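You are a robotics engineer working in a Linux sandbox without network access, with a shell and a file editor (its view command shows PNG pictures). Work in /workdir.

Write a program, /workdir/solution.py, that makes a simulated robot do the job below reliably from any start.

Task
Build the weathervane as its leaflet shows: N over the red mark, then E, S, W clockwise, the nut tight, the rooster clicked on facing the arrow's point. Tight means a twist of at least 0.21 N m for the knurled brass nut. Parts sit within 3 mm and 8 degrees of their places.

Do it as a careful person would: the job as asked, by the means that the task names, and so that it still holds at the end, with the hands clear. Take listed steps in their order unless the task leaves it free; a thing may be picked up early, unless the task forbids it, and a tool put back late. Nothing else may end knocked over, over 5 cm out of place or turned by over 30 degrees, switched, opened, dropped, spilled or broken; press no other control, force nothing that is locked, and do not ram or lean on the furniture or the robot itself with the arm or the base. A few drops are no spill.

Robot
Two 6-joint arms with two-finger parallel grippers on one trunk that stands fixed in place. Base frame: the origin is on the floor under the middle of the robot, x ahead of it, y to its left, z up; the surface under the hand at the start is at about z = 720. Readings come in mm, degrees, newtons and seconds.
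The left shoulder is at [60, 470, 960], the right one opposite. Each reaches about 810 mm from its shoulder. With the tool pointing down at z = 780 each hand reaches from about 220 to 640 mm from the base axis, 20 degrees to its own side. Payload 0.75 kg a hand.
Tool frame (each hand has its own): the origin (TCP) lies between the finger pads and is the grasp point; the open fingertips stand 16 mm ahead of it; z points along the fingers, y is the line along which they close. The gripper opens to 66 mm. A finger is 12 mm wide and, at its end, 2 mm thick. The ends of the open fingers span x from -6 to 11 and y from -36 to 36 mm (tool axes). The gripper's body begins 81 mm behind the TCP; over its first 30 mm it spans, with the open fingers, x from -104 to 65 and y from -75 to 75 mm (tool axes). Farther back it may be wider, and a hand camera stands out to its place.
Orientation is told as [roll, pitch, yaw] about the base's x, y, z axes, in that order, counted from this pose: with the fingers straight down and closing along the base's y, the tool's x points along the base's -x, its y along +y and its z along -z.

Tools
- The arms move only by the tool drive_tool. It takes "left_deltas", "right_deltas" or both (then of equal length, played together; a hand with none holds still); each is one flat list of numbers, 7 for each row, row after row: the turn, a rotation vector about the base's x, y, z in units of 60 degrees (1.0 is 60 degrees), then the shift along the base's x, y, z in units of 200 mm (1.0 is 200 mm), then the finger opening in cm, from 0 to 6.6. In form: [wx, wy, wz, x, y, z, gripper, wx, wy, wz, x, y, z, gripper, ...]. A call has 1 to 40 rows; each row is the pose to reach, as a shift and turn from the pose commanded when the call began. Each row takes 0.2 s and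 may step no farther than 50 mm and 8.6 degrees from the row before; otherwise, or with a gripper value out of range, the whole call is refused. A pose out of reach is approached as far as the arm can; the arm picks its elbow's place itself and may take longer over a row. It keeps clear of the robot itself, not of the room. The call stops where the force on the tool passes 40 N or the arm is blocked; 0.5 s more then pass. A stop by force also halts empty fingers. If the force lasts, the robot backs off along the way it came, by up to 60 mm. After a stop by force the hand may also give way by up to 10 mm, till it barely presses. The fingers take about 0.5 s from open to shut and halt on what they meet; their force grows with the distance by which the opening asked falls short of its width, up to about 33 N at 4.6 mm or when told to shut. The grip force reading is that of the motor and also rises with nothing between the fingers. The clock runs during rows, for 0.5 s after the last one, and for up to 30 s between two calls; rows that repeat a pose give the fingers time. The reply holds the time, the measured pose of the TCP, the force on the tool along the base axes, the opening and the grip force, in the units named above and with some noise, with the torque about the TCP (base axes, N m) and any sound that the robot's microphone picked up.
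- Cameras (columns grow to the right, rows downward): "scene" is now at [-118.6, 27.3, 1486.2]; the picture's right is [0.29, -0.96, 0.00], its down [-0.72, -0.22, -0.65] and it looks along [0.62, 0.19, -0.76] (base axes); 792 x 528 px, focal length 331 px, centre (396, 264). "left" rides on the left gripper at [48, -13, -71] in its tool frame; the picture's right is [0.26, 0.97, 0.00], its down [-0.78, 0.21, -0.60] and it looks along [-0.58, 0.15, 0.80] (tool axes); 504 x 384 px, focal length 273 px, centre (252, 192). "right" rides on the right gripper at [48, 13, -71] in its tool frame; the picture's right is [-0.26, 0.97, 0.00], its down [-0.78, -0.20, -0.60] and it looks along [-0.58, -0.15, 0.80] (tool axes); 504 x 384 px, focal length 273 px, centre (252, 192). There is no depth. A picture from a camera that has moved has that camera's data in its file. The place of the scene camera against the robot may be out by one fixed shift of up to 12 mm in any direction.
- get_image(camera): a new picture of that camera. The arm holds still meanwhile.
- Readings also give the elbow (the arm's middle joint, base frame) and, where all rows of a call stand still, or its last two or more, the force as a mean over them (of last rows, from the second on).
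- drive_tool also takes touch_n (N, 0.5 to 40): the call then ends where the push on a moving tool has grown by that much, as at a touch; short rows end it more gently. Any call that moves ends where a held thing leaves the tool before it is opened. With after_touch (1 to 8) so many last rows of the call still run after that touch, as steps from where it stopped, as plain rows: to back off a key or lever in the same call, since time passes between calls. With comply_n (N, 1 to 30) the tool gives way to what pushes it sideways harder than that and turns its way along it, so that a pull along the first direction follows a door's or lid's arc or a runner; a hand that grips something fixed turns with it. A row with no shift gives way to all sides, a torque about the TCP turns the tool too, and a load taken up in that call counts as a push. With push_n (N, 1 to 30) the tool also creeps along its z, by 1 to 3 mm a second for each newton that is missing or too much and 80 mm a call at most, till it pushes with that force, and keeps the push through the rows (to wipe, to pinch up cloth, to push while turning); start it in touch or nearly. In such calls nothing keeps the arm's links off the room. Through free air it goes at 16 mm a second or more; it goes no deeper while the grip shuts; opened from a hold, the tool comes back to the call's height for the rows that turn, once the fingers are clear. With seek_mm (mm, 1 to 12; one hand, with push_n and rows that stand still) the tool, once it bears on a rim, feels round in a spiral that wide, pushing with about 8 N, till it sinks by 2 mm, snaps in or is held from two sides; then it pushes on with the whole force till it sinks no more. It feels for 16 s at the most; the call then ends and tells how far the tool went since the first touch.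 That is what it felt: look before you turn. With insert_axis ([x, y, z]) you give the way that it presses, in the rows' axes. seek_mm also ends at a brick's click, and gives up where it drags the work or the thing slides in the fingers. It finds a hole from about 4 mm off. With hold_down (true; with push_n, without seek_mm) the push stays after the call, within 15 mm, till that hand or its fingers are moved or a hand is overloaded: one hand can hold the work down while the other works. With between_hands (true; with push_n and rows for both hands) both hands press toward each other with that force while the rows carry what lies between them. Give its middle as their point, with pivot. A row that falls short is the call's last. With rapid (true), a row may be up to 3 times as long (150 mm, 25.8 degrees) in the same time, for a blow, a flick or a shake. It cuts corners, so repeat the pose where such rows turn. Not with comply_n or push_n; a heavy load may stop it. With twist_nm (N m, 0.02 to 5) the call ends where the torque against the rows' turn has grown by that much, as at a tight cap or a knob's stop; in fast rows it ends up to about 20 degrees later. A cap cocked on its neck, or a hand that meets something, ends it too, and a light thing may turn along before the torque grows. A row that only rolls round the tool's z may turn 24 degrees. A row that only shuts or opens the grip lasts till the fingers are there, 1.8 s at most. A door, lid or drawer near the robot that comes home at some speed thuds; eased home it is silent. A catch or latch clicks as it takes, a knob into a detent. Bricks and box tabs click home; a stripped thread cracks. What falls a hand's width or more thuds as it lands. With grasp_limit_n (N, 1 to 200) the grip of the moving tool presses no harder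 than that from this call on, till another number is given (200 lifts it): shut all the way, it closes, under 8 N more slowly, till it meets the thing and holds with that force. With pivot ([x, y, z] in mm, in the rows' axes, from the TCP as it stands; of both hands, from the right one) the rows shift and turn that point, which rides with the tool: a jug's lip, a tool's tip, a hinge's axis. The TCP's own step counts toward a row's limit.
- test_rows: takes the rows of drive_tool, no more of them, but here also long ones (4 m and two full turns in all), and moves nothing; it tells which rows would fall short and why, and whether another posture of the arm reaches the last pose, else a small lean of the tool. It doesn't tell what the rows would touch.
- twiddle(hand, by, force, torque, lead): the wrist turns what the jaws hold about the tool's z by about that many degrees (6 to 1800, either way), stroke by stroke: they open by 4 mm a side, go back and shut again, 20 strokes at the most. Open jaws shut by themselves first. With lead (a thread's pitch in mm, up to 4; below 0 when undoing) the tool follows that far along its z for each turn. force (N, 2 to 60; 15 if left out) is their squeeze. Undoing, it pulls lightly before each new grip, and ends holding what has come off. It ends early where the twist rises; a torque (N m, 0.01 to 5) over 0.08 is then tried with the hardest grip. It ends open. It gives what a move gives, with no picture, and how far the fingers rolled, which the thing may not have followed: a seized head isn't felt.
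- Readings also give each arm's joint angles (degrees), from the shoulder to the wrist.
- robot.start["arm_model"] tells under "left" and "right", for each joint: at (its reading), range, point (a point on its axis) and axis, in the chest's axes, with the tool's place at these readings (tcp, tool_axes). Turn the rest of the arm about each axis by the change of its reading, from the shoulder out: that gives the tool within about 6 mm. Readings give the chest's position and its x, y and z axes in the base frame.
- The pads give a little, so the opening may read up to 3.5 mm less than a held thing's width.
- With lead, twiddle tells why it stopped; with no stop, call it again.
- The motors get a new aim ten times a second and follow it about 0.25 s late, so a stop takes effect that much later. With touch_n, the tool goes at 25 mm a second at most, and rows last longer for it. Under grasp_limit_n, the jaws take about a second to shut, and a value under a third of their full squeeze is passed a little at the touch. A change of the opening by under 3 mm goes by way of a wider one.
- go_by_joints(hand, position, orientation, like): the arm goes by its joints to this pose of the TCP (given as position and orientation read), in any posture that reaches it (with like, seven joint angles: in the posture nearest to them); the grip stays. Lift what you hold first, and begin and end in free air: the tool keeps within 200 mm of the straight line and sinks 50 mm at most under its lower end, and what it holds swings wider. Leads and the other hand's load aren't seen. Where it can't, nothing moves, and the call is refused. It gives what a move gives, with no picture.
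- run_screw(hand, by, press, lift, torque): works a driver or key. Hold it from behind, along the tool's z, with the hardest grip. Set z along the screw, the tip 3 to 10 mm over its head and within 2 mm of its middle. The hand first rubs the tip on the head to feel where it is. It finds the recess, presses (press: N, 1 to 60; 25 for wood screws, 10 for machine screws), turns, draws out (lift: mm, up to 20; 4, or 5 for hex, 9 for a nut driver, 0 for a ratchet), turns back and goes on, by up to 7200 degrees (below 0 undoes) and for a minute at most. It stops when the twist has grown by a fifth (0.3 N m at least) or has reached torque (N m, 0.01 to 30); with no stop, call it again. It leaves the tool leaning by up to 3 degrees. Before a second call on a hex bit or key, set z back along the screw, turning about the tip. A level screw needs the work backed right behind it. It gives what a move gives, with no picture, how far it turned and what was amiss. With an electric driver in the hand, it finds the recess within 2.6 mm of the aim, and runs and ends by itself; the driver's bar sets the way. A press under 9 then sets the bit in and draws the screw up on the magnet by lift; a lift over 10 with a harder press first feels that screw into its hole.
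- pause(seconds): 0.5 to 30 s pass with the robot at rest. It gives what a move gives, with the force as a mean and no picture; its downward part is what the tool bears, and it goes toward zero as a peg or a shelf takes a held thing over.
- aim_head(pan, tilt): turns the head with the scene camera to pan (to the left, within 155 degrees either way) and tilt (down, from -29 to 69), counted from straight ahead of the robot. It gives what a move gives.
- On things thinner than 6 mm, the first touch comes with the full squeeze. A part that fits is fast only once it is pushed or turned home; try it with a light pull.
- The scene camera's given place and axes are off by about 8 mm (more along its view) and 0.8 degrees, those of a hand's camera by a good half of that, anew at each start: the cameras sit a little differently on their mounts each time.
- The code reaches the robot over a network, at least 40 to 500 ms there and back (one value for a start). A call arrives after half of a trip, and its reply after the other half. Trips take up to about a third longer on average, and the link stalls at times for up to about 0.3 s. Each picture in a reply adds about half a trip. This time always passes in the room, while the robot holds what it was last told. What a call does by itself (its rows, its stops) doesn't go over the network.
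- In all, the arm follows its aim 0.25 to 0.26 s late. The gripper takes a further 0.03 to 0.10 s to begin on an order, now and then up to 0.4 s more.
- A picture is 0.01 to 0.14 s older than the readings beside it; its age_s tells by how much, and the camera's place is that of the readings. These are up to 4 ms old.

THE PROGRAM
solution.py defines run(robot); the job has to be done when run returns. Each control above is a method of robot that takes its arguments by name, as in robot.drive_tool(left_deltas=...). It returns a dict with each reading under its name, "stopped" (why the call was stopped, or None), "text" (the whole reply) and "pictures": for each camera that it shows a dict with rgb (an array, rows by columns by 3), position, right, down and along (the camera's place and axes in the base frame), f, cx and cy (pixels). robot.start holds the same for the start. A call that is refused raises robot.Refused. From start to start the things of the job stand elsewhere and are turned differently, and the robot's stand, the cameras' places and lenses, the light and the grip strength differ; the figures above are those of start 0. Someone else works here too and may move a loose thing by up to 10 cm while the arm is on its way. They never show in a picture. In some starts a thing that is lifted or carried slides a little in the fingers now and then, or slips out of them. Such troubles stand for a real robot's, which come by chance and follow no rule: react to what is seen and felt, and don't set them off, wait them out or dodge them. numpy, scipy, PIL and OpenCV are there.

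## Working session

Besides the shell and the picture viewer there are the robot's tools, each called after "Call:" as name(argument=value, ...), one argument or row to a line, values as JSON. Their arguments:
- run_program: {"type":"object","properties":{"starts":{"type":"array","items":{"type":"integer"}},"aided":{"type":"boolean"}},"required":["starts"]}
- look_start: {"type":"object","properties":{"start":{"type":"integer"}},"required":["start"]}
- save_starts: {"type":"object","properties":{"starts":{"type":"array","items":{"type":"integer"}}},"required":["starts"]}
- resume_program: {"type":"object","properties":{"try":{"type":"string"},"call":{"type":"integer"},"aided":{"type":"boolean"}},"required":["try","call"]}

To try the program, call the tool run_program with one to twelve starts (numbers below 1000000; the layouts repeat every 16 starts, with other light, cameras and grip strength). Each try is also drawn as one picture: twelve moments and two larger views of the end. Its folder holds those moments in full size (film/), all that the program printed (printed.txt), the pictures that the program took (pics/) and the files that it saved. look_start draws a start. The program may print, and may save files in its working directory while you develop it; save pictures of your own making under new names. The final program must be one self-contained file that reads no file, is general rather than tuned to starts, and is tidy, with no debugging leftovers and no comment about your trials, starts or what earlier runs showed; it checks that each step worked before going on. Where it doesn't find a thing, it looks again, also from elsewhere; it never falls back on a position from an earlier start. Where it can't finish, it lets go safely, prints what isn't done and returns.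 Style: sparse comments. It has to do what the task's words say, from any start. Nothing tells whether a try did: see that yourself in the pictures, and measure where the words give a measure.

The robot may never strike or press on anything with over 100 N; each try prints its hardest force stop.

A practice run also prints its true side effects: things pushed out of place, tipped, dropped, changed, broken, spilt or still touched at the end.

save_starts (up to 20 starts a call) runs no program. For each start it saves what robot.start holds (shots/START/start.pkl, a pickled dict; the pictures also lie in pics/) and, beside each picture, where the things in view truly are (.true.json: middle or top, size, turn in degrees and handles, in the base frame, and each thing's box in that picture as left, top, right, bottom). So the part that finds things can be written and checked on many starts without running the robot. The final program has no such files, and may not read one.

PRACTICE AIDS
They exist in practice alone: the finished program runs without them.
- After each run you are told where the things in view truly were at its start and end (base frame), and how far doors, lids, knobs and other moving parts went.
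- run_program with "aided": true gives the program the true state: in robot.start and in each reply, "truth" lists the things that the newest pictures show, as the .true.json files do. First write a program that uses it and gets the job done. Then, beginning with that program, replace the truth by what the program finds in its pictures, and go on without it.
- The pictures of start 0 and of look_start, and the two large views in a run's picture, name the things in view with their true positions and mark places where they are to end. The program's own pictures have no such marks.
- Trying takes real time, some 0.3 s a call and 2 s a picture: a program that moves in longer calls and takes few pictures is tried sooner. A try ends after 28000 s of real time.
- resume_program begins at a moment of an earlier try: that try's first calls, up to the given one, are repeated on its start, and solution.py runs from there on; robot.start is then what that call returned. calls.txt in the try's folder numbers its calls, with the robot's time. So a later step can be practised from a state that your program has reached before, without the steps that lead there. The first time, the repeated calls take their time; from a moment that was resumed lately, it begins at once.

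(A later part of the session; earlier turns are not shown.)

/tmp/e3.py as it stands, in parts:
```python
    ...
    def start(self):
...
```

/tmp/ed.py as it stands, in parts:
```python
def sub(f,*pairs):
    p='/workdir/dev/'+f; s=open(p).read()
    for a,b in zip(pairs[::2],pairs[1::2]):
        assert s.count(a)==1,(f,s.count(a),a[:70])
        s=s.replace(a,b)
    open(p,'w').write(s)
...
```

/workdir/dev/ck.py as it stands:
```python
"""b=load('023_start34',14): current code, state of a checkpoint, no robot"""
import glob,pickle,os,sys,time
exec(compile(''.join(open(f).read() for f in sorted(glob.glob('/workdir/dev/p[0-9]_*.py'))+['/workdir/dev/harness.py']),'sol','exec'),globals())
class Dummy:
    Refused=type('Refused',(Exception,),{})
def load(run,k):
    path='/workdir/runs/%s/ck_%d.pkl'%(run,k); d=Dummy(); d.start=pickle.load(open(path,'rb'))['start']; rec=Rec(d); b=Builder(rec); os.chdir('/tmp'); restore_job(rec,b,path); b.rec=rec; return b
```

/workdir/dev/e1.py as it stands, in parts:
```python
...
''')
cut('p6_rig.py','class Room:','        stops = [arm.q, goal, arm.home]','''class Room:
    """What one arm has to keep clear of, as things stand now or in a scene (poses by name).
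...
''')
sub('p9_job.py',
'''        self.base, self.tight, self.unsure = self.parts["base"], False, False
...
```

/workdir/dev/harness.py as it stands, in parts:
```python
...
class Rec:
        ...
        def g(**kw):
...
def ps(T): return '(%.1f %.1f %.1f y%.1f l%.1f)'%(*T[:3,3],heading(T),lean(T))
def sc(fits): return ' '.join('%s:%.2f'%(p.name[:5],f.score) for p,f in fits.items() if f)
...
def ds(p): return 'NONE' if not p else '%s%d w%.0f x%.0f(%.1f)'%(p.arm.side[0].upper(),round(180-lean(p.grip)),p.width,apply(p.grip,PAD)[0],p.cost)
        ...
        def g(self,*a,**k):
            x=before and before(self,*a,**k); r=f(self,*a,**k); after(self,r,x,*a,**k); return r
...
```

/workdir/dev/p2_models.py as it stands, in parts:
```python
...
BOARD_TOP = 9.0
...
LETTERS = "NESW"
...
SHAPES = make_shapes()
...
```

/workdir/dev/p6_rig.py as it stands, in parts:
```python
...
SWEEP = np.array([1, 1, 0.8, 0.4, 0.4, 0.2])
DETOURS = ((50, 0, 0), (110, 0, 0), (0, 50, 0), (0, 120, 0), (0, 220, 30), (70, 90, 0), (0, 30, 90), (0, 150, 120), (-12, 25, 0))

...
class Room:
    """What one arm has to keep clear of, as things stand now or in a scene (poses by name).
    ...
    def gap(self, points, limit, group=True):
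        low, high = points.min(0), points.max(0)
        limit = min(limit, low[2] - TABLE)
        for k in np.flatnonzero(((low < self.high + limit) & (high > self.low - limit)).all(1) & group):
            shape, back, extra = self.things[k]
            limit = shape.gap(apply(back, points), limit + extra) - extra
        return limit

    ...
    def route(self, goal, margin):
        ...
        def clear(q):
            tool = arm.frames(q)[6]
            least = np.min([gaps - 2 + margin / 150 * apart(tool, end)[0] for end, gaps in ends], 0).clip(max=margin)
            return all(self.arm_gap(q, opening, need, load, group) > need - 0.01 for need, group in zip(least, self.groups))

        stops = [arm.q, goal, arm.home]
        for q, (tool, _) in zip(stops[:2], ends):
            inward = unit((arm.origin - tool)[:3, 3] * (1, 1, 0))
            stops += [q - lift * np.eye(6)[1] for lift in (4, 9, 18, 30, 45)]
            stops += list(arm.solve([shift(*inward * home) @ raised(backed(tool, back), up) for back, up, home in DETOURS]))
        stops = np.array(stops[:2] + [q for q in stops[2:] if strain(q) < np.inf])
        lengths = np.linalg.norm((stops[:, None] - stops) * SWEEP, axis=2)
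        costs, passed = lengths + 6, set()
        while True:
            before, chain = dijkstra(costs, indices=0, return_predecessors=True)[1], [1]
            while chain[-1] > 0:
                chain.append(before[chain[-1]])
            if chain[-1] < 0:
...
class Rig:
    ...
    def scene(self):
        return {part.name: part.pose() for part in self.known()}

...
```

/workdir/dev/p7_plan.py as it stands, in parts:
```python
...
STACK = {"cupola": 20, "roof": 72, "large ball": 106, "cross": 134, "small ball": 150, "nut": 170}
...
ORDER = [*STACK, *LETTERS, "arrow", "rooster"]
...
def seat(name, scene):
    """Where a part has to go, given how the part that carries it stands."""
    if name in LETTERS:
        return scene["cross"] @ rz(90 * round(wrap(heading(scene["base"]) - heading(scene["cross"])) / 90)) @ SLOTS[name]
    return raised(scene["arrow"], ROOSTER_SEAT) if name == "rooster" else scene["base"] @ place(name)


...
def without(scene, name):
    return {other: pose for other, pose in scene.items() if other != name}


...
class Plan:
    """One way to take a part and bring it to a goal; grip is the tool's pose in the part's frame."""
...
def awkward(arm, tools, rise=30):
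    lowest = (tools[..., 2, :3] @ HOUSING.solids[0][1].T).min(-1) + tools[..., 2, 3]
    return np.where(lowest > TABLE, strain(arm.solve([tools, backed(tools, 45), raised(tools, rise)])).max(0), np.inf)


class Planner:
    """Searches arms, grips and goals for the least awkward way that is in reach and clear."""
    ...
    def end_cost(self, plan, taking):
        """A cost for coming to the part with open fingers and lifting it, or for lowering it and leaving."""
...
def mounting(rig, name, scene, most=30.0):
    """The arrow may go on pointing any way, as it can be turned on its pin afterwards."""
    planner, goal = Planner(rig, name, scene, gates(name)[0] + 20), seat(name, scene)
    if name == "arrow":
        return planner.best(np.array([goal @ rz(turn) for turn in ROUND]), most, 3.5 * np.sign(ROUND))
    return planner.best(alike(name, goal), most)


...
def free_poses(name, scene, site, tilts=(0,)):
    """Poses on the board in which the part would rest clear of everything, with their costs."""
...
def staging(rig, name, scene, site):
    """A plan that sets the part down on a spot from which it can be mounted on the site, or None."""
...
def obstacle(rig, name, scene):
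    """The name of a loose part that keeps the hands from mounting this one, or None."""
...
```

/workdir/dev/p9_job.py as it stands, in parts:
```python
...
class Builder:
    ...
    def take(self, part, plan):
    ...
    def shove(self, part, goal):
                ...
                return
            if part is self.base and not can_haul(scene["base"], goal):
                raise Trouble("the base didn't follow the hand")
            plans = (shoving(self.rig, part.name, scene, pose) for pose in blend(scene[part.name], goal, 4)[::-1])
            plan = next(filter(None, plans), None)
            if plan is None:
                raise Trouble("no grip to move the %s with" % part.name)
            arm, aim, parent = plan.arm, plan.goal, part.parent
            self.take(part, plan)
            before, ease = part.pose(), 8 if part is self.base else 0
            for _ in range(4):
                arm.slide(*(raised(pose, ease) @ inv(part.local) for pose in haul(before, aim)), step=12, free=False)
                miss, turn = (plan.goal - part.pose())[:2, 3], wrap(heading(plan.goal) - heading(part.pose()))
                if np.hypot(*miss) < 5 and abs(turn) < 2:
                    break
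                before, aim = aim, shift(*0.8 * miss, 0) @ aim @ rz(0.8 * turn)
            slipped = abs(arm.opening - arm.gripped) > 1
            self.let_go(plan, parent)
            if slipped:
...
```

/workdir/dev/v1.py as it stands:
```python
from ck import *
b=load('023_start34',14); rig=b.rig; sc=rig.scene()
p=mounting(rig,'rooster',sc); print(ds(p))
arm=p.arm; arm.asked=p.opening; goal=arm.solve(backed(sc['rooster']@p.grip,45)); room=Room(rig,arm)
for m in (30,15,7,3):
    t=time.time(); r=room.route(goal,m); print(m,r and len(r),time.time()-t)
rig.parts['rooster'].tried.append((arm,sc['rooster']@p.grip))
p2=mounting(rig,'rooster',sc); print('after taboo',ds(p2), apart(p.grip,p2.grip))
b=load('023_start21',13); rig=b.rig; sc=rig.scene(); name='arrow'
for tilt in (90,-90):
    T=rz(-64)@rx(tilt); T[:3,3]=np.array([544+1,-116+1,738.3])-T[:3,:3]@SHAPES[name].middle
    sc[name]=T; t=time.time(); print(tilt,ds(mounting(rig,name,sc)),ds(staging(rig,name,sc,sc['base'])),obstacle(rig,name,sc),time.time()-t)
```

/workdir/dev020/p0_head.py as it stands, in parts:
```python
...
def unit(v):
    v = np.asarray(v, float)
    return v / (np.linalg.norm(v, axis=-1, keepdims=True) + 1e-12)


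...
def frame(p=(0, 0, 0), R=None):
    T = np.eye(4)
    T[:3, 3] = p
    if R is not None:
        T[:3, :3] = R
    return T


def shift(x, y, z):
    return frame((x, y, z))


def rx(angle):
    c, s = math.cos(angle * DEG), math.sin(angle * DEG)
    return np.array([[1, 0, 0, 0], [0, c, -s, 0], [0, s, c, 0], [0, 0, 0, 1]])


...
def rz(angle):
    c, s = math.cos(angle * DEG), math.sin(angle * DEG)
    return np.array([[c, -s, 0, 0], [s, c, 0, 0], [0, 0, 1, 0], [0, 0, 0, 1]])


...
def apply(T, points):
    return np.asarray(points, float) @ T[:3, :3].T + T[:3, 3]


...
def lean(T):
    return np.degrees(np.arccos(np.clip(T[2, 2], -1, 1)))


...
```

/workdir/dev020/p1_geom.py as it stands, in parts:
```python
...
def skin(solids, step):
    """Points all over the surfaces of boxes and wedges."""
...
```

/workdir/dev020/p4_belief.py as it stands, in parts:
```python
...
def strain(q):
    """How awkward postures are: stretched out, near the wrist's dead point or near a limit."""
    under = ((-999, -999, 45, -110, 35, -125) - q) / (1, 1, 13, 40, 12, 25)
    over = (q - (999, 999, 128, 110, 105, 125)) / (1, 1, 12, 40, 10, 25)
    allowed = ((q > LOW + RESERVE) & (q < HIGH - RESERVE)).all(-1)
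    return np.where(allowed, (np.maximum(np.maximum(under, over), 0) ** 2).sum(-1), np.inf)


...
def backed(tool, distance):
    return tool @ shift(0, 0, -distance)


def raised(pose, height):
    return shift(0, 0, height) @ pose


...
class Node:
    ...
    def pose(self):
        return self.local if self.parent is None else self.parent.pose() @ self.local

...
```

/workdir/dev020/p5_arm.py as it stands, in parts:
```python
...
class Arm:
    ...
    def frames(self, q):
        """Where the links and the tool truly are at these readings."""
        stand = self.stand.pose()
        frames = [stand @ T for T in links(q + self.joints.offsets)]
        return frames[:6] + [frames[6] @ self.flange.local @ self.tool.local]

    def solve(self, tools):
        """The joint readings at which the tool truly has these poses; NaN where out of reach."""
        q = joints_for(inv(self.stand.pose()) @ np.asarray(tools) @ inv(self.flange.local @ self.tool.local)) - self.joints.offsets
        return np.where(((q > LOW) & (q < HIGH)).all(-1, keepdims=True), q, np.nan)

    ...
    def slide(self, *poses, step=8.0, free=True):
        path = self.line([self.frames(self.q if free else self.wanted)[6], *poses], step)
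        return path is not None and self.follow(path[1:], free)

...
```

```bash
cd /workdir/dev; export OMP_NUM_THREADS=1; cat > v2.py <<'E'
from ck import *
b=load('023_start34',14); rig=b.rig; sc=rig.scene()
p=mounting(rig,'rooster',sc); print(ds(p), ps(sc['rooster']), ps(sc['base']), ps(sc['board']))
arm=p.arm; arm.asked=p.opening; goal=arm.solve(backed(sc['rooster']@p.grip,45)); room=Room(rig,arm)
print(arm.q,goal,arm.opening, rig.searching)
names=list(sc)+list('abcdefghijk')
def gaps(q,op):
    pts=arm.skin(arm.frames(q),op); return {k:round(float(s.gap(apply(bk,pts),40)-e)) for k,(s,bk,e) in zip(names,room.things) if s.gap(apply(bk,pts),40)<40}
print(gaps(arm.q,arm.opening),gaps(goal,arm.opening), ps(arm.frames(goal)[6]))
tool=arm.frames(goal)[6]; inward=unit((arm.origin-tool)[:3,3]*(1,1,0))
for d in DETOURS:
    q=arm.solve(shift(*inward*d[2])@raised(backed(tool,d[0]),d[1])); print(d,q,strain(q),None if np.isnan(q).any() else gaps(q,arm.opening))
for lift in (4,9,18,30,45): print(lift,gaps(goal-lift*np.eye(6)[1],arm.opening))
for s in (-20,-10,-5,5,10,20): print('j0',s,gaps(goal+s*np.eye(6)[0],arm.opening))
P=Planner(rig,'rooster',sc,31)
for arm in rig.arms:
    a=P.costs+awkward(arm,P.start@P.grips); g=awkward(arm,seat('rooster',sc)@P.grips,31)
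    print(arm.side,[(round(180-lean(P.grips[k])),round(a[k],1),round(g[k],1),round(P.end_cost(Plan(arm,P.grips[k],P.widths[k],None),True),1)) for k in np.flatnonzero(a<np.inf)])
print(ds(staging(rig,'rooster',sc,sc['base'])))
E
python3 v2.py
```

```text
L30 w6 x0(8.0) (563.5 -6.6 729.3 y-60.5 l0.4) (360.5 107.0 729.4 y-29.4 l0.1) (401.0 118.1 720.4 y-44.8 l0.2)
[-54.7   6.7  99.2   9.9  52.3 -30.9] [ -39.1   56.3   48.9  -16.7   47.4 -151.4] 31.0 False
{'base': 34, 'arrow': 24} {'cross': 21, 'W': 6, 'arrow': 9, 'rooster': 13} (549.4 18.2 823.0 y119.5 l150.4)
(50, 0, 0) [ -38.1   47.    58.5  -17.3   47.4 -150.1] 1.0084931894552989 {'S': 29, 'W': 5, 'arrow': -1, 'rooster': 20}
(110, 0, 0) [ -36.9   37.4   65.8  -17.5   49.9 -149.3] 0.9457662226976682 {'arrow': 21}
(0, 50, 0) [ -39.    52.9   45.8  -15.4   53.7 -153.3] 1.2834399575892048 {'W': 21, 'arrow': 8, 'rooster': 38}
(0, 120, 0) [ -39.    51.5   35.2  -13.9   65.6 -156.2] 2.1321123914187896 {}
(0, 220, 30) [ -38.8   44.7   28.5  -13.2   78.8 -158.7] inf {}
(70, 90, 0) [ -37.7   40.2   50.1  -15.    62.2 -153.9] 1.338226881077203 {}
(0, 30, 90) [ -38.5   34.8   84.1  -21.6   34.5 -144.6] 0.6180465177291605 {'base': 15, 'small ball': 15, 'nut': 6, 'cross': 6, 'S': 1, 'W': -1, 'arrow': -1}
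(0, 150, 120) [ -38.1   20.5   83.4  -16.9   48.9 -150.6] 1.0522660825493921 {'arrow': 24}
(-12, 25, 0) [ -39.3   56.9   44.9  -15.8   50.7 -152.7] 1.2281607506240115 {'cross': 33, 'W': 12, 'arrow': 3, 'rooster': 13}
4 {'W': 20, 'arrow': 8, 'rooster': 39}
9 {}
18 {}
30 {}
45 {}
j0 -20 {'cross': 5, 'N': 0, 'c': -14, 'd': -21, 'e': -22, 'f': -12, 'g': -6}
j0 -10 {'base': 20, 'roof': 34, 'large ball': 30, 'small ball': 15, 'nut': 10, 'cross': -1, 'N': 38, 'W': 2, 'arrow': -1, 'c': 11, 'd': 17}
j0 -5 {'base': 36, 'cross': 4, 'S': 34, 'W': 3, 'arrow': 1, 'rooster': 14}
j0 5 {'W': 35, 'arrow': 35, 'rooster': 17}
j0 10 {}
j0 20 {'b': -15}
left [(35, np.float64(0.8), np.float64(0.0), inf), (40, np.float64(1.2), np.float64(0.0), inf), (45, np.float64(2.3), np.float64(0.0), inf), (50, np.float64(3.3), np.float64(0.0), inf), (55, np.float64(3.8), np.float64(0.1), inf), (60, np.float64(3.8), np.float64(0.2), inf), (65, np.float64(3.7), np.float64(0.2), inf), (70, np.float64(4.7), np.float64(0.1), inf), (75, np.float64(5.9), np.float64(0.2), inf), (80, np.float64(7.0), np.float64(inf), inf), (80, np.float64(5.2), np.float64(inf), inf), (75, np.float64(4.5), np.float64(0.2), inf), (70, np.float64(3.9), np.float64(0.1), inf), (65, np.float64(3.9), np.float64(0.2), inf), (60, np.float64(4.1), np.float64(0.2), inf), (55, np.float64(4.1), np.float64(0.1), inf), (50, np.float64(3.6), np.float64(0.0), inf), (45, np.float64(2.6), np.float64(0.2), inf), (40, np.float64(1.8), np.float64(0.4), inf), (35, np.float64(2.0), np.float64(0.7), inf), (30, np.float64(2.9), np.float64(1.0), np.float64(4.2)), (35, np.float64(2.3), np.float64(0.0), inf), (40, np.float64(2.6), np.float64(0.0), inf), (45, np.float64(3.6), np.float64(0.0), inf), (50, np.float64(4.7), np.float64(0.0), inf), (55, np.float64(5.3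), np.float64(0.1), inf), (60, np.float64(5.3), np.float64(0.2), inf), (65, np.float64(5.1), np.float64(0.2), inf), (70, np.float64(6.1), np.float64(0.1), inf), (75, np.float64(7.3), np.float64(0.1), inf), (80, np.float64(8.4), np.float64(0.5), inf), (80, np.float64(6.7), np.float64(0.4), inf), (75, np.float64(6.0), np.float64(0.2), inf), (70, np.float64(5.4), np.float64(0.1), inf), (65, np.float64(5.4), np.float64(0.2), inf), (60, np.float64(5.6), np.float64(0.2), inf), (55, np.float64(5.6), np.float64(0.1), inf), (50, np.float64(5.0), np.float64(0.0), inf), (45, np.float64(3.9), np.float64(0.2), inf), (40, np.float64(3.3), np.float64(0.5), inf), (35, np.float64(3.5), np.float64(0.7), inf), (30, np.float64(4.5), np.float64(1.0), inf)]
right [(45, np.float64(14.2), np.float64(0.8), np.float64(3.8)), (50, np.float64(14.2), np.float64(2.6), np.float64(6.6)), (55, np.float64(13.5), np.float64(5.6), inf), (60, np.float64(12.5), np.float64(9.2), inf), (65, np.float64(12.5), np.float64(inf), inf), (70, np.float64(13.0), np.float64(inf), inf), (75, np.float64(13.4), np.float64(inf), inf), (75, np.float64(10.4), np.float64(inf), inf), (70, np.float64(10.4), np.float64(inf), inf), (65, np.float64(10.9), np.float64(inf), inf), (60, np.float64(11.9), np.float64(inf), inf), (55, np.float64(13.2), np.float64(inf), inf), (50, np.float64(13.9), np.float64(inf), inf), (45, np.float64(13.9), np.float64(inf), np.float64(5.6))]
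L30 w6 x0(6.5)
```

```bash
cd /workdir/dev; export OMP_NUM_THREADS=1; cat > e5.py <<'E'
from ed import *
sub('p6_rig.py',"""            stops += [q - lift * np.eye(6)[1] for lift in (4, 9, 18, 30, 45)]
""","""            stops += [q + (aside, -lift, 0, 0, 0, 0) for aside, lift in DODGES]
""","""DETOURS = (""","""DODGES = ((0, 4), (0, 9), (0, 18), (0, 30), (0, 45), (6, 0), (-6, 0), (8, 14), (-8, 14))
DETOURS = (""")
sub('p9_job.py',"""        self.take(part, plan)
        plan.arm.slide(raised(plan.arm.tool.pose(), max(30""","""        self.take(part, plan)
        self.clicked &= part.name != "rooster"
        plan.arm.slide(raised(plan.arm.tool.pose(), max(30""")
E
python3 e5.py; sed -i 's/^b=load(.023_start21.*/sys.exit()/' v1.py; python3 v1.py
cat > v3.py <<'E'
from ck import *
rng=np.random.default_rng(int(sys.argv[1]))
runs=['023_start%d'%s for s in (20,23,26,28,30,31,32,38,34,21)]
for it in range(int(sys.argv[2])):
    run=runs[rng.integers(len(runs))]; k=int(rng.choice([9,10,11,12,13,13,14,14]))
    try: b=load(run,k)
    except FileNotFoundError: continue
    rig=b.rig; todo=[n for n in ORDER if not rig.parts[n].built]
    if not todo or todo[0] in STACK: continue
    name=todo[0]; sc=without(rig.scene(),name)
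    poses,costs=free_poses(name,sc,sc['base'],(90,-90)); T=poses[rng.integers(len(poses))]
    T=frame(T[:3,3],rz(rng.uniform(-15,15))[:3,:3]@T[:3,:3]); sc[name]=T; t=time.time()
    m=mounting(rig,name,sc); s=o=None
    if not m or m.cost>=12 and name not in LETTERS: s=staging(rig,name,sc,sc['base'])
    if not m and not s: o=obstacle(rig,name,sc)
    print(run,k,name,T[:2,3].round(),'pin->%.0f'%math.degrees(math.atan2(T[1,2],T[0,2])),'base',sc['base'][:2,3].round(),'mount',ds(m),'stage',ds(s),s and 'lean %.0f'%lean(s.goal),o,'%.0fs'%(time.time()-t),flush=True)
E
(timeout 420 python3 v3.py 1 40 > /tmp/v3a.txt 2>&1 &) ; timeout 420 python3 v3.py 2 40 > /tmp/v3b.txt 2>&1; sleep 3; cat /tmp/v3a.txt /tmp/v3b.txt | cut -c10-
```

```text
L30 w6 x0(8.0)
30 None 1.0952599048614502
15 None 1.2751576900482178
7 None 1.2827119827270508
3 2 0.5922973155975342
after taboo L30 w6 x0(14.0) (np.float64(0.0), 0.0)
30 13 arrow [402.  15.] pin->-41 base [293. 125.] mount R70 w6 x0(15.7) stage NONE None None 12s
21 10 N [329. 169.] pin->58 base [361.  18.] mount L65 w28 x0(15.0) stage NONE None None 0s
26 14 rooster [384. 288.] pin->-59 base [307. 107.] mount NONE stage NONE None None 7s
30 9 N [292. 297.] pin->-82 base [293. 125.] mount L85 w28 x0(14.4) stage NONE None None 0s
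34 13 arrow [488. 189.] pin->-171 base [360. 107.] mount NONE stage NONE None None 28s
28 9 N [211. 204.] pin->-121 base [431. 198.] mount NONE stage NONE None None 22s
21 10 N [467. 192.] pin->171 base [361.  18.] mount NONE stage NONE None None 31s
30 13 arrow [396. 254.] pin->8 base [293. 125.] mount L50 w6 x0(15.8) stage L50 w6 x0(12.3) lean 0 None 15s
20 11 E [298. 235.] pin->14 base [459. 169.] mount L85 w28 x0(12.8) stage NONE None None 1s
30 13 arrow [629.  27.] pin->7 base [293. 125.] mount NONE stage NONE None None 28s
26 13 arrow [581. 105.] pin->-130 base [307. 108.] mount NONE stage NONE None None 29s
26 11 E [669.  19.] pin->-180 base [307. 108.] mount NONE stage NONE None None 16s
26 9 N [463. 235.] pin->-112 base [307. 108.] mount L70 w28 x0(13.5) stage NONE None None 0s
32 11 N [482.  93.] pin->133 base [340.  35.] mount NONE stage NONE None None 27s
30 9 N [425.  25.] pin->179 base [293. 125.] mount NONE stage L95 w28 x0(17.3) lean 90 None 5s
31 11 E [226. 307.] pin->-56 base [424. 209.] mount NONE stage NONE None None 15s
38 14 rooster [435. 345.] pin->-157 base [456. 132.] mount NONE stage L45 w16 x0(19.2) lean 0 None 5s
31 11 E [376.  34.] pin->120 base [424. 209.] mount NONE stage NONE None None 16s
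32 13 arrow [ 484. -201.] pin->-41 base [341.  35.] mount R55 w6 x0(15.9) stage R55 w6 x0(12.4) lean 0 None 13s
38 13 arrow [467. 270.] pin->-85 base [456. 132.] mount NONE stage NONE None None 22s
38 14 rooster [486. -16.] pin->-21 base [456. 132.] mount NONE stage NONE None None 5s
23 11 S [396. 211.] pin->167 base [383.   7.] mount NONE stage NONE None None 28s
26 14 rooster [519. 135.] pin->-49 base [307. 107.] mount NONE stage L90 w16 x0(18.8) lean 90 None 8s
34 11 S [342. 273.] pin->113 base [361. 107.] mount NONE stage NONE None None 21s
21 9 N [543.  92.] pin->-173 base [361.  19.] mount NONE stage NONE None None 26s
32 12 S [446.  15.] pin->-97 base [340.  35.] mount R55 w28 x0(19.4) stage NONE None None 0s
30 10 N [382. -18.] pin->99 base [293. 125.] mount L90 w28 x0(14.1) stage NONE None None 0s
32 14 rooster [ 467. -258.] pin->80 base [340.  34.] mount NONE stage R50 w16 x0(20.1) lean 0 None 7s
20 12 E [348. 310.] pin->-92 base [459. 169.] mount L85 w28 x0(14.8) stage NONE None None 0s
34 11 S [237. 282.] pin->39 base [361. 107.] mount NONE stage NONE None None 20s
26 12 S [321. 263.] pin->123 base [307. 108.] mount L95 w28 x0(15.7) stage NONE None None 0s
34 13 arrow [646.  40.] pin->-163 base [360. 107.] mount NONE stage NONE None None 26s
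23 13 arrow [420. 228.] pin->-85 base [387.   4.] mount L80 w6 x0(15.3) stage NONE None None 13s
28 13 arrow [248. 262.] pin->-152 base [432. 198.] mount NONE stage NONE None None 29s
23 13 arrow [504. 147.] pin->118 base [387.   4.] mount L45 w6 x0(12.1) stage L45 w6 x0(12.6) lean 0 None 14s
26 13 arrow [591.  55.] pin->95 base [307. 108.] mount L45 w6 x0(14.8) stage L45 w6 x0(13.2) lean 0 None 17s
21 12 S [467. 167.] pin->81 base [361.  18.] mount L90 w28 x0(13.6) stage NONE None None 1s
28 11 E [335. 320.] pin->-18 base [432. 198.] mount NONE stage NONE None None 19s
31 14 rooster [495.  74.] pin->25 base [424. 209.] mount NONE stage L120 w16 x0(20.1) lean 90 None 7s
26 12 S [489. 138.] pin->-162 base [307. 108.] mount NONE stage L85 w28 x0(17.7) lean 90 None 8s
32 12 S [506. 262.] pin->-129 base [340.  35.] mount L85 w28 x0(12.9) stage NONE None None 1s
30 14 rooster [472. 156.] pin->10 base [293. 125.] mount NONE stage NONE None None 7s
32 13 arrow [503. 140.] pin->-3 base [341.  35.] mount L80 w18 x0(20.5) stage NONE None None 16s
31 13 arrow [302.  59.] pin->71 base [424. 209.] mount NONE stage NONE None None 30s
31 10 N [261. 167.] pin->162 base [424. 209.] mount NONE stage NONE None None 25s
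30 13 arrow [350. 310.] pin->120 base [293. 125.] mount NONE stage NONE None None 31s
34 9 N [316. 201.] pin->-155 base [361. 108.] mount NONE stage NONE None None 17s
38 13 arrow [373. 365.] pin->-132 base [456. 132.] mount L55 w6 x0(16.0) stage L55 w6 x0(14.5) lean 0 None 9s
26 13 arrow [246. 246.] pin->-54 base [307. 108.] mount NONE stage NONE None None 28s
31 12 E [348. 326.] pin->160 base [424. 209.] mount NONE stage NONE None None 18s
34 12 S [216. 206.] pin->14 base [360. 107.] mount NONE stage NONE None None 10s
38 13 arrow [432. 352.] pin->177 base [456. 132.] mount L80 w6 x0(19.7) stage NONE None None 12s
38 11 E [378. 347.] pin->-130 base [456. 132.] mount NONE stage NONE None None 15s
30 10 N [465. 126.] pin->-42 base [293. 125.] mount L85 w28 x0(14.3) stage NONE None None 0s
32 9 N [368. 238.] pin->-170 base [340.  35.] mount L95 w28 x0(13.5) stage NONE None None 0s
28 9 N [299. 330.] pin->30 base [431. 198.] mount NONE stage NONE None None 32s
```

```bash
cd /workdir/dev; export OMP_NUM_THREADS=1; cat > v4.py <<'E'
from ck import *
import re
L=[l for l in open('/tmp/v3a.txt').readlines()+open('/tmp/v3b.txt').readlines() if 'mount NONE stage NONE' in l]
def case(l):
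    m=re.match(r'(\S+) (\d+) (\w+) \[\s*(\S+)\s+(\S+)\s*\] pin->(\S+)',l); run,k,name,x,y,pin=m.groups()
    b=load(run,int(k)); sc=without(b.rig.scene(),name)
    T=rz(float(pin)+90)@rx(90); T[:3,3]=float(x),float(y),0; T[2,3]=sc['board'][2,3]+BOARD_TOP-apply(T,SHAPES[name].corners)[:,2].min(); sc[name]=T
    return b,name,sc
if __name__=='__main__':
  for l in L:
    b,name,sc=case(l); rig=b.rig; P=Planner(rig,name,sc); out=[]
    for arm in rig.arms:
        a=P.costs+awkward(arm,P.start@P.grips); ks=np.flatnonzero(a<np.inf)
        e=[P.end_cost(Plan(arm,P.grips[k],P.widths[k],None),True) for k in ks]
        ok=[int(round(180-lean(P.grips[k]))) for k,c in zip(ks,e) if c<np.inf]
        out.append('%s reach %d clear %d %s'%(arm.side[0],len(ks),len(ok),(min(ok),max(ok)) if ok else ''))
    print(l[9:62].split(' mount')[0],out,flush=True)
E
python3 v4.py
```

```text
26 14 rooster [384. 288.] pin->-59 base [307. 107.] m ['l reach 30 clear 20 (70, 115)', 'r reach 0 clear 0 ']
34 13 arrow [488. 189.] pin->-171 base [360. 107.] mo ['l reach 155 clear 4 (100, 115)', 'r reach 0 clear 0 ']
28 9 N [211. 204.] pin->-121 base [431. 198.] ['l reach 53 clear 0 ', 'r reach 29 clear 0 ']
21 10 N [467. 192.] pin->171 base [361.  18.] ['l reach 53 clear 30 (45, 115)', 'r reach 0 clear 0 ']
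30 13 arrow [629.  27.] pin->7 base [293. 125.] ['l reach 0 clear 0 ', 'r reach 0 clear 0 ']
26 13 arrow [581. 105.] pin->-130 base [307. 108.] mo ['l reach 27 clear 0 ', 'r reach 0 clear 0 ']
26 11 E [669.  19.] pin->-180 base [307. 108.] ['l reach 0 clear 0 ', 'r reach 0 clear 0 ']
32 11 N [482.  93.] pin->133 base [340.  35.] ['l reach 34 clear 13 (45, 90)', 'r reach 0 clear 0 ']
31 11 E [226. 307.] pin->-56 base [424. 209.] ['l reach 20 clear 0 ', 'r reach 0 clear 0 ']
31 11 E [376.  34.] pin->120 base [424. 209.] ['l reach 38 clear 7 (75, 105)', 'r reach 17 clear 12 (95, 130)']
38 13 arrow [467. 270.] pin->-85 base [456. 132.] mou ['l reach 97 clear 7 (100, 135)', 'r reach 0 clear 0 ']
38 14 rooster [486. -16.] pin->-21 base [456. 132.] m ['l reach 10 clear 0 ', 'r reach 0 clear 0 ']
23 11 S [396. 211.] pin->167 base [383.   7.] ['l reach 42 clear 33 (55, 135)', 'r reach 0 clear 0 ']
34 11 S [342. 273.] pin->113 base [361. 107.] ['l reach 25 clear 3 (95, 105)', 'r reach 0 clear 0 ']
21 9 N [543.  92.] pin->-173 base [361.  19.] ['l reach 43 clear 5 (70, 80)', 'r reach 0 clear 0 ']
34 11 S [237. 282.] pin->39 base [361. 107.] ['l reach 37 clear 0 ', 'r reach 0 clear 0 ']
34 13 arrow [646.  40.] pin->-163 base [360. 107.] mo ['l reach 6 clear 0 ', 'r reach 0 clear 0 ']
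28 13 arrow [248. 262.] pin->-152 base [432. 198.] mo ['l reach 95 clear 6 (100, 115)', 'r reach 0 clear 0 ']
28 11 E [335. 320.] pin->-18 base [432. 198.] ['l reach 24 clear 6 (90, 100)', 'r reach 0 clear 0 ']
30 14 rooster [472. 156.] pin->10 base [293. 125.] mo ['l reach 28 clear 12 (70, 100)', 'r reach 0 clear 0 ']
31 13 arrow [302.  59.] pin->71 base [424. 209.] moun ['l reach 158 clear 9 (100, 130)', 'r reach 14 clear 7 (100, 130)']
31 10 N [261. 167.] pin->162 base [424. 209.] ['l reach 31 clear 0 ', 'r reach 0 clear 0 ']
30 13 arrow [350. 310.] pin->120 base [293. 125.] mou ['l reach 56 clear 11 (80, 120)', 'r reach 0 clear 0 ']
34 9 N [316. 201.] pin->-155 base [361. 108.] ['l reach 65 clear 0 ', 'r reach 0 clear 0 ']
26 13 arrow [246. 246.] pin->-54 base [307. 108.] mou ['l reach 124 clear 0 ', 'r reach 4 clear 0 ']
31 12 E [348. 326.] pin->160 base [424. 209.] ['l reach 11 clear 0 ', 'r reach 0 clear 0 ']
34 12 S [216. 206.] pin->14 base [360. 107.] ['l reach 65 clear 0 ', 'r reach 0 clear 0 ']
38 11 E [378. 347.] pin->-130 base [456. 132.] ['l reach 65 clear 38 (45, 135)', 'r reach 0 clear 0 ']
28 9 N [299. 330.] pin->30 base [431. 198.] ['l reach 47 clear 16 (50, 90)', 'r reach 0 clear 0 ']
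```

```bash
cd /workdir/dev; sed -n 1,62p p4_belief.py
```

```text
# ---------------------------------------------------------------- kinematics

SIDES = {"left": 1, "right": -1}
LOW = np.array([-173.0, -100, 28, -173, -100, -173])
HIGH = np.array([173.0, 70, 140, 173, 123, 173])
RESERVE = np.array([3, 2, 4, 3, 3, 3])
UPPER, FOREARM, HAND = (59.55, 0, 300), 300.0, 199.75
FLANGE = shift(HAND, 0, 0) @ ry(90)
AXES = (2, 1, 1, 0, 1, 0)


def links(q):
    """The frame behind each joint, and the tool's, seen from the shoulder."""
    frames = [rz(q[0])]
    for step in (ry(q[1]), shift(*UPPER) @ ry(q[2] - 90), shift(FOREARM, 0, 0) @ rx(q[3]), ry(q[4]), rx(q[5]), FLANGE):
        frames.append(frames[-1] @ step)
    return frames


def joint_rates(frames):
    axes = np.array([T[:3, k] for T, k in zip(frames, AXES)])
    return np.r_[np.cross([T[:3, 3] for T in frames[:6]], axes).T, axes.T] * DEG


def joints_for(tools):
    """Elbow-up joint angles for tool poses seen from the shoulder; NaN where out of reach."""
    x, y, z = np.moveaxis(tools[..., :3, 3] - HAND * tools[..., :3, 2], -1, 0)
    upper, slant = np.hypot(UPPER[0], UPPER[2]), np.arctan2(UPPER[0], UPPER[2])
    cosine = (x * x + y * y + z * z - upper ** 2 - FOREARM ** 2) / (2 * upper * FOREARM)
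    bend, turn = np.arccos(np.where(np.abs(cosine) < 1, cosine, np.nan)), np.arctan2(y, x)
    lift = np.arctan2(np.hypot(x, y), z) - np.arctan2(FOREARM * np.sin(bend), upper + FOREARM * cosine)
    c, s, up, out = (v[..., None] for v in (np.cos(turn), np.sin(turn), np.cos(lift + bend), np.sin(lift + bend)))
    X, Y, Z = np.moveaxis(tools[..., :3, :3], -2, 0)
    radial, across = c * X + s * Y, c * Y - s * X
    ahead, above = out * radial + up * Z, out * Z - up * radial
    wrist = np.arctan2(across[..., 2], -above[..., 2]), np.arccos(np.clip(ahead[..., 2], -1, 1)), np.arctan2(ahead[..., 1], -ahead[..., 0])
    return np.degrees(np.stack([turn, lift - slant, bend + slant, *wrist], -1))


def strain(q):
    """How awkward postures are: stretched out, near the wrist's dead point or near a limit."""
    under = ((-999, -999, 45, -110, 35, -125) - q) / (1, 1, 13, 40, 12, 25)
    over = (q - (999, 999, 128, 110, 105, 125)) / (1, 1, 12, 40, 10, 25)
    allowed = ((q > LOW + RESERVE) & (q < HIGH - RESERVE)).all(-1)
    return np.where(allowed, (np.maximum(np.maximum(under, over), 0) ** 2).sum(-1), np.inf)


def pointing(bearing, tilt=0.0, roll=0.0):
    """Fingers down, then tilted toward the bearing."""
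    return rz(bearing) @ ry(-tilt) @ rz(roll) @ ry(180)


def backed(tool, distance):
    return tool @ shift(0, 0, -distance)


def raised(pose, height):
    return shift(0, 0, height) @ pose
```

```bash
cd /workdir/runs; ls; grep -h -B2 -A0 "RAISE.*slipped" 0{19,20,21,22,23}*/trace.txt | cut -c1-170; grep -l "RAISE.*slipped" */trace.txt; grep -H "seek" 0{19,20,21,22,23}*/trace.txt | sed 's/\(seek [a-zA-Z ]*\).*true/\1 true/' | cut -c1-150 | awk '!s[$1$5$6$7$8$9]++' | head -40
```

```text
002_start1
003_start0
004_start0
005_start0
005_start7
005_start8
006_start0
007_start0
008_start1
009_start1
010_start1
011_start0
012_start0
013_start0
014_start0
015_start0
016_start0
016_start5
016_start7
016_start8
017_start1
017_start10
017_start11
017_start12
017_start13
017_start14
017_start15
017_start3
017_start4
017_start5
017_start6
017_start8
018_start0
018_start2
018_start7
018_start9
019_start0
019_start1
019_start2
019_start3
019_start4
019_start5
019_start6
019_start7
020_start10
020_start11
020_start12
020_start13
020_start14
020_start15
020_start16
020_start17
020_start18
020_start22
020_start8
020_start9
021_start9
022_start9
023_start19
023_start20
023_start21
023_start23
023_start26
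023_start28
023_start30
023_start31
023_start32
023_start33
023_start34
023_start38
[148 528s 1654r]  lifted R.arr:73 in hand [-0.2  0.1  0.3  1.  -0.4  0.3] 4.1
[149 531s 1660r] !! drive_tool ['stopped in row 8 (right hand): the held thing left the tool; the commanded pose is now the measured one']
[150 532s 1661r] RAISE the arrow slipped out of the right hand 
--
[75 284s 1980r] took base L50 w8 x0(4.2) open 7.8 L.bas:70 L.cup:- L.lar:- err [-0.3 -0.1  0.3]
[78 293s 1998r] !! drive_tool ['stopped in row 7 (left hand): the held thing left the tool; the commanded pose is now the measured one']
[79 294s 1999r] RAISE the base slipped out of the left hand 
--
[210 569s 2448r]  lifted L.cro:69 in hand [ 0.   0.   0.1  0.4 -0.   0.1] 23.1
[211 572s 2452r] !! drive_tool ['stopped in row 9 (left hand): the held thing left the tool; the commanded pose is now the measured one']
[212 573s 2454r] RAISE the cross slipped out of the left hand 
--
[233 712s 2456r]   see (0.1 -0.2 220.0 y90.0 l0.8) R.van:71 L.van:- R.bas:69 R.cro:43 R.rod:69 L.bas:78 L.cro:73 L.rod:- (-0.2 -0.2 219.8 y89.9 l0.9) T(-1 1 217 y0 l1)
[236 716s 2464r]   see (0.0 0.4 215.1 y90.2 l0.1) R.van:- L.van:- R.bas:72 R.cro:43 R.rod:72 L.bas:79 L.cro:73 L.rod:- (-0.0 0.3 214.9 y90.3 l0.1) T(-1 1 213 y0 l0)
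[242 732s 2482r] RAISE the cross slipped out of the left hand 
--
[527 1191s 3014r]  lifted R.arr:78 in hand [ 0.5  0.1 -1.   1.  -1.5  0.3] 16.8
[528 1194s 3021r] !! drive_tool ['stopped in row 9 (right hand): the held thing left the tool; the commanded pose is now the measured one']
[529 1195s 3022r] RAISE the arrow slipped out of the right hand 
--
[185 496s 2055r] took large ball L25 w36 x0(0.3) open 34.2 L.lar:79 L.N:- L.S:- L.W:- err [-1.  -0.3  0.3]
[186 498s 2058r] !! drive_tool ['stopped in row 7 (left hand): the held thing left the tool; the commanded pose is now the measured one']
[187 499s 2059r] RAISE the large ball slipped out of the left hand 
--
[323 802s 2496r] took nut L0 w28 x0(-0.6) open 25.4 L.nut:80 err [-1.2 -0.3  0.3]
[324 804s 2499r] !! drive_tool ['stopped in row 7 (left hand): the held thing left the tool; the commanded pose is now the measured one']
[325 805s 2500r] RAISE the nut slipped out of the left hand 
019_start1/trace.txt
020_start12/trace.txt
020_start14/trace.txt
020_start15/trace.txt
023_start21/trace.txt
023_start38/trace.txt
019_start0/trace.txt:[504 1304s 2763r]   pressed (4,) {'seek_mm': 3} moved [-1.5  4.2 -9.5]
019_start0/trace.txt:[573 1534s 3218r]   pressed (4,) {'seek_mm': 3} moved [ -0.9   1.1 -11.8]
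019_start1/trace.txt:[301 899s 2315r]   pressed (4,) {'seek_mm': 3} moved [ -0.2   0.7 -16.9]
019_start1/trace.txt:[437 1158s 2660r]   pressed (4,) {'seek_mm': 3} moved [  0.3  -1.  -27.5]
019_start1/trace.txt:[614 1570s 3326r]   pressed (4,) {'seek_mm': 3} moved [ -3.1   3.7 -11.8]
019_start1/trace.txt:[648 1632s 3407r]   pressed (4,) {'seek_mm': 3} moved [ -0.7   0.5 -10.9]
019_start1/trace.txt:[683 1715s 3500r]   pressed (4,) {'seek_mm': 3} moved [  0.1  -1.9 -77.9]
019_start1/trace.txt:[699 1747s 3543r]   pressed (4,) {'seek_mm': 3} moved [ 0.2  4.7 -5. ]
019_start2/trace.txt:[193 701s 1843r]   pressed (4,) {'seek_mm': 3} moved [ -1.    1.  -47.4]
019_start2/trace.txt:[227 774s 1948r]   pressed (4,) {'seek_mm': 3} moved [ -1.1  -1.6 -16.6]
019_start2/trace.txt:[488 1387s 2845r]   pressed (4,) {'seek_mm': 3} moved [ -4.    3.3 -11.9]
019_start2/trace.txt:[525 1458s 2958r]   pressed (4,) {'seek_mm': 3} moved [-0.2  0.2 -6. ]
019_start2/trace.txt:[562 1543s 3099r]   pressed (4,) {'seek_mm': 3} moved [ -2.2  -2.4 -10.6]
019_start2/trace.txt:[601 1638s 3230r]   pressed (4,) {'seek_mm': 3} moved [  1.5  -1.  -76.1]
019_start4/trace.txt:[481 1337s 3116r]   pressed (4,) {'seek_mm': 3} moved [ -3.2   1.6 -12.3]
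019_start5/trace.txt:[436 1087s 2502r]   pressed (4,) {'seek_mm': 3} moved [  0.6  -4.4 -11.5]
019_start5/trace.txt:[462 1136s 2574r]   pressed (4,) {'seek_mm': 3} moved [ -0.9  -1.8 -12.1]
019_start5/trace.txt:[492 1197s 2665r]   pressed (4,) {'seek_mm': 3} moved [ -1.   -4.8 -11.8]
019_start5/trace.txt:[543 1301s 2872r]   pressed (4,) {'seek_mm': 3} moved [  2.2  -1.6 -16.9]
019_start5/trace.txt:[610 1491s 3178r]   pressed (4,) {'seek_mm': 3} moved [ -1.2  -5.3 -10.7]
019_start6/trace.txt:[124 564s 2140r]   pressed (4,) {'seek_mm': 3} moved [ -2.5   2.  -26.9]
019_start6/trace.txt:[297 952s 2639r]   pressed (4,) {'seek_mm': 3} moved [ -1.  -0. -15.]
019_start7/trace.txt:[117 477s 1442r]   pressed (4,) {'seek_mm': 3} moved [ -1.4   1.1 -82.4]
019_start7/trace.txt:[178 635s 1745r]   pressed (4,) {'seek_mm': 3} moved [ -0.7   1.5 -85.8]
019_start7/trace.txt:[319 928s 2212r]   pressed (4,) {'seek_mm': 3} moved [  0.9   0.2 -28.4]
019_start7/trace.txt:[583 1883s 3944r]   pressed (4,) {'seek_mm': 3} moved [  1.3  -2.9 -13.8]
020_start10/trace.txt:[118 344s 2466r]  seek cupola roo true [391.0, 192.0, 755.0] yaw -76.0 tilt 0 z [729.0, 781.0]
020_start10/trace.txt:[208 547s 2728r]   pressed (4,) {'seek_mm': 3} moved [  0.   -1.2 -20.1]
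020_start14/trace.txt:[196 540s 2403r]   pressed (4,) {'seek_mm': 3} moved [ -0.4  -1.8 -19.4]
020_start14/trace.txt:[236 634s 2543r]  seek cross sma true [302.0, 246.0, 748.0] yaw -94.0 tilt 9 z [729.0, 768.0]
020_start14/trace.txt:[305 815s 2775r]   pressed (4,) {'seek_mm': 3} moved [ -0.5   1.8 -15.5]
020_start14/trace.txt:[345 893s 2866r]   pressed (4,) {'seek_mm': 3} moved [-2.2  1.9 -8.8]
020_start15/trace.txt:[271 820s 2595r]  seek cross sma true [426.0, 185.0, 871.0] yaw -56.0 tilt 0 z [863.0, 879.0]
020_start15/trace.txt:[271 820s 2604r]  seek E  E  true [513.0, -39.0, 754.0] yaw -45.0 tilt 0 z [729.0, 779.0]
020_start15/trace.txt:[271 820s 2615r]  seek S  S  true [469.0, -83.0, 754.0] yaw -45.0 tilt 0 z [729.0, 779.0]
020_start15/trace.txt:[271 820s 2625r]  seek cross  cross  true [426.0, 185.0, 871.0] yaw -56.0 tilt 0 z [863.0, 879.0]
020_start15/trace.txt:[281 875s 2675r]  seek E  E  true [513.0, -39.0, 754.0] yaw -45.0 tilt 0 z [729.0, 779.0]
020_start15/trace.txt:[285 903s 2706r]  seek S  S  true [469.0, -83.0, 754.0] yaw -45.0 tilt 0 z [729.0, 779.0]
020_start16/trace.txt:[208 564s 2179r]  seek large ball cro true [483.0, 108.0, 743.0] yaw -177.0 tilt 0 z [729.0, 757.0]
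020_start17/trace.txt:[169 500s 1946r]   pressed (4,) {'seek_mm': 3} moved [ -0.6   0.  -81.9]
```

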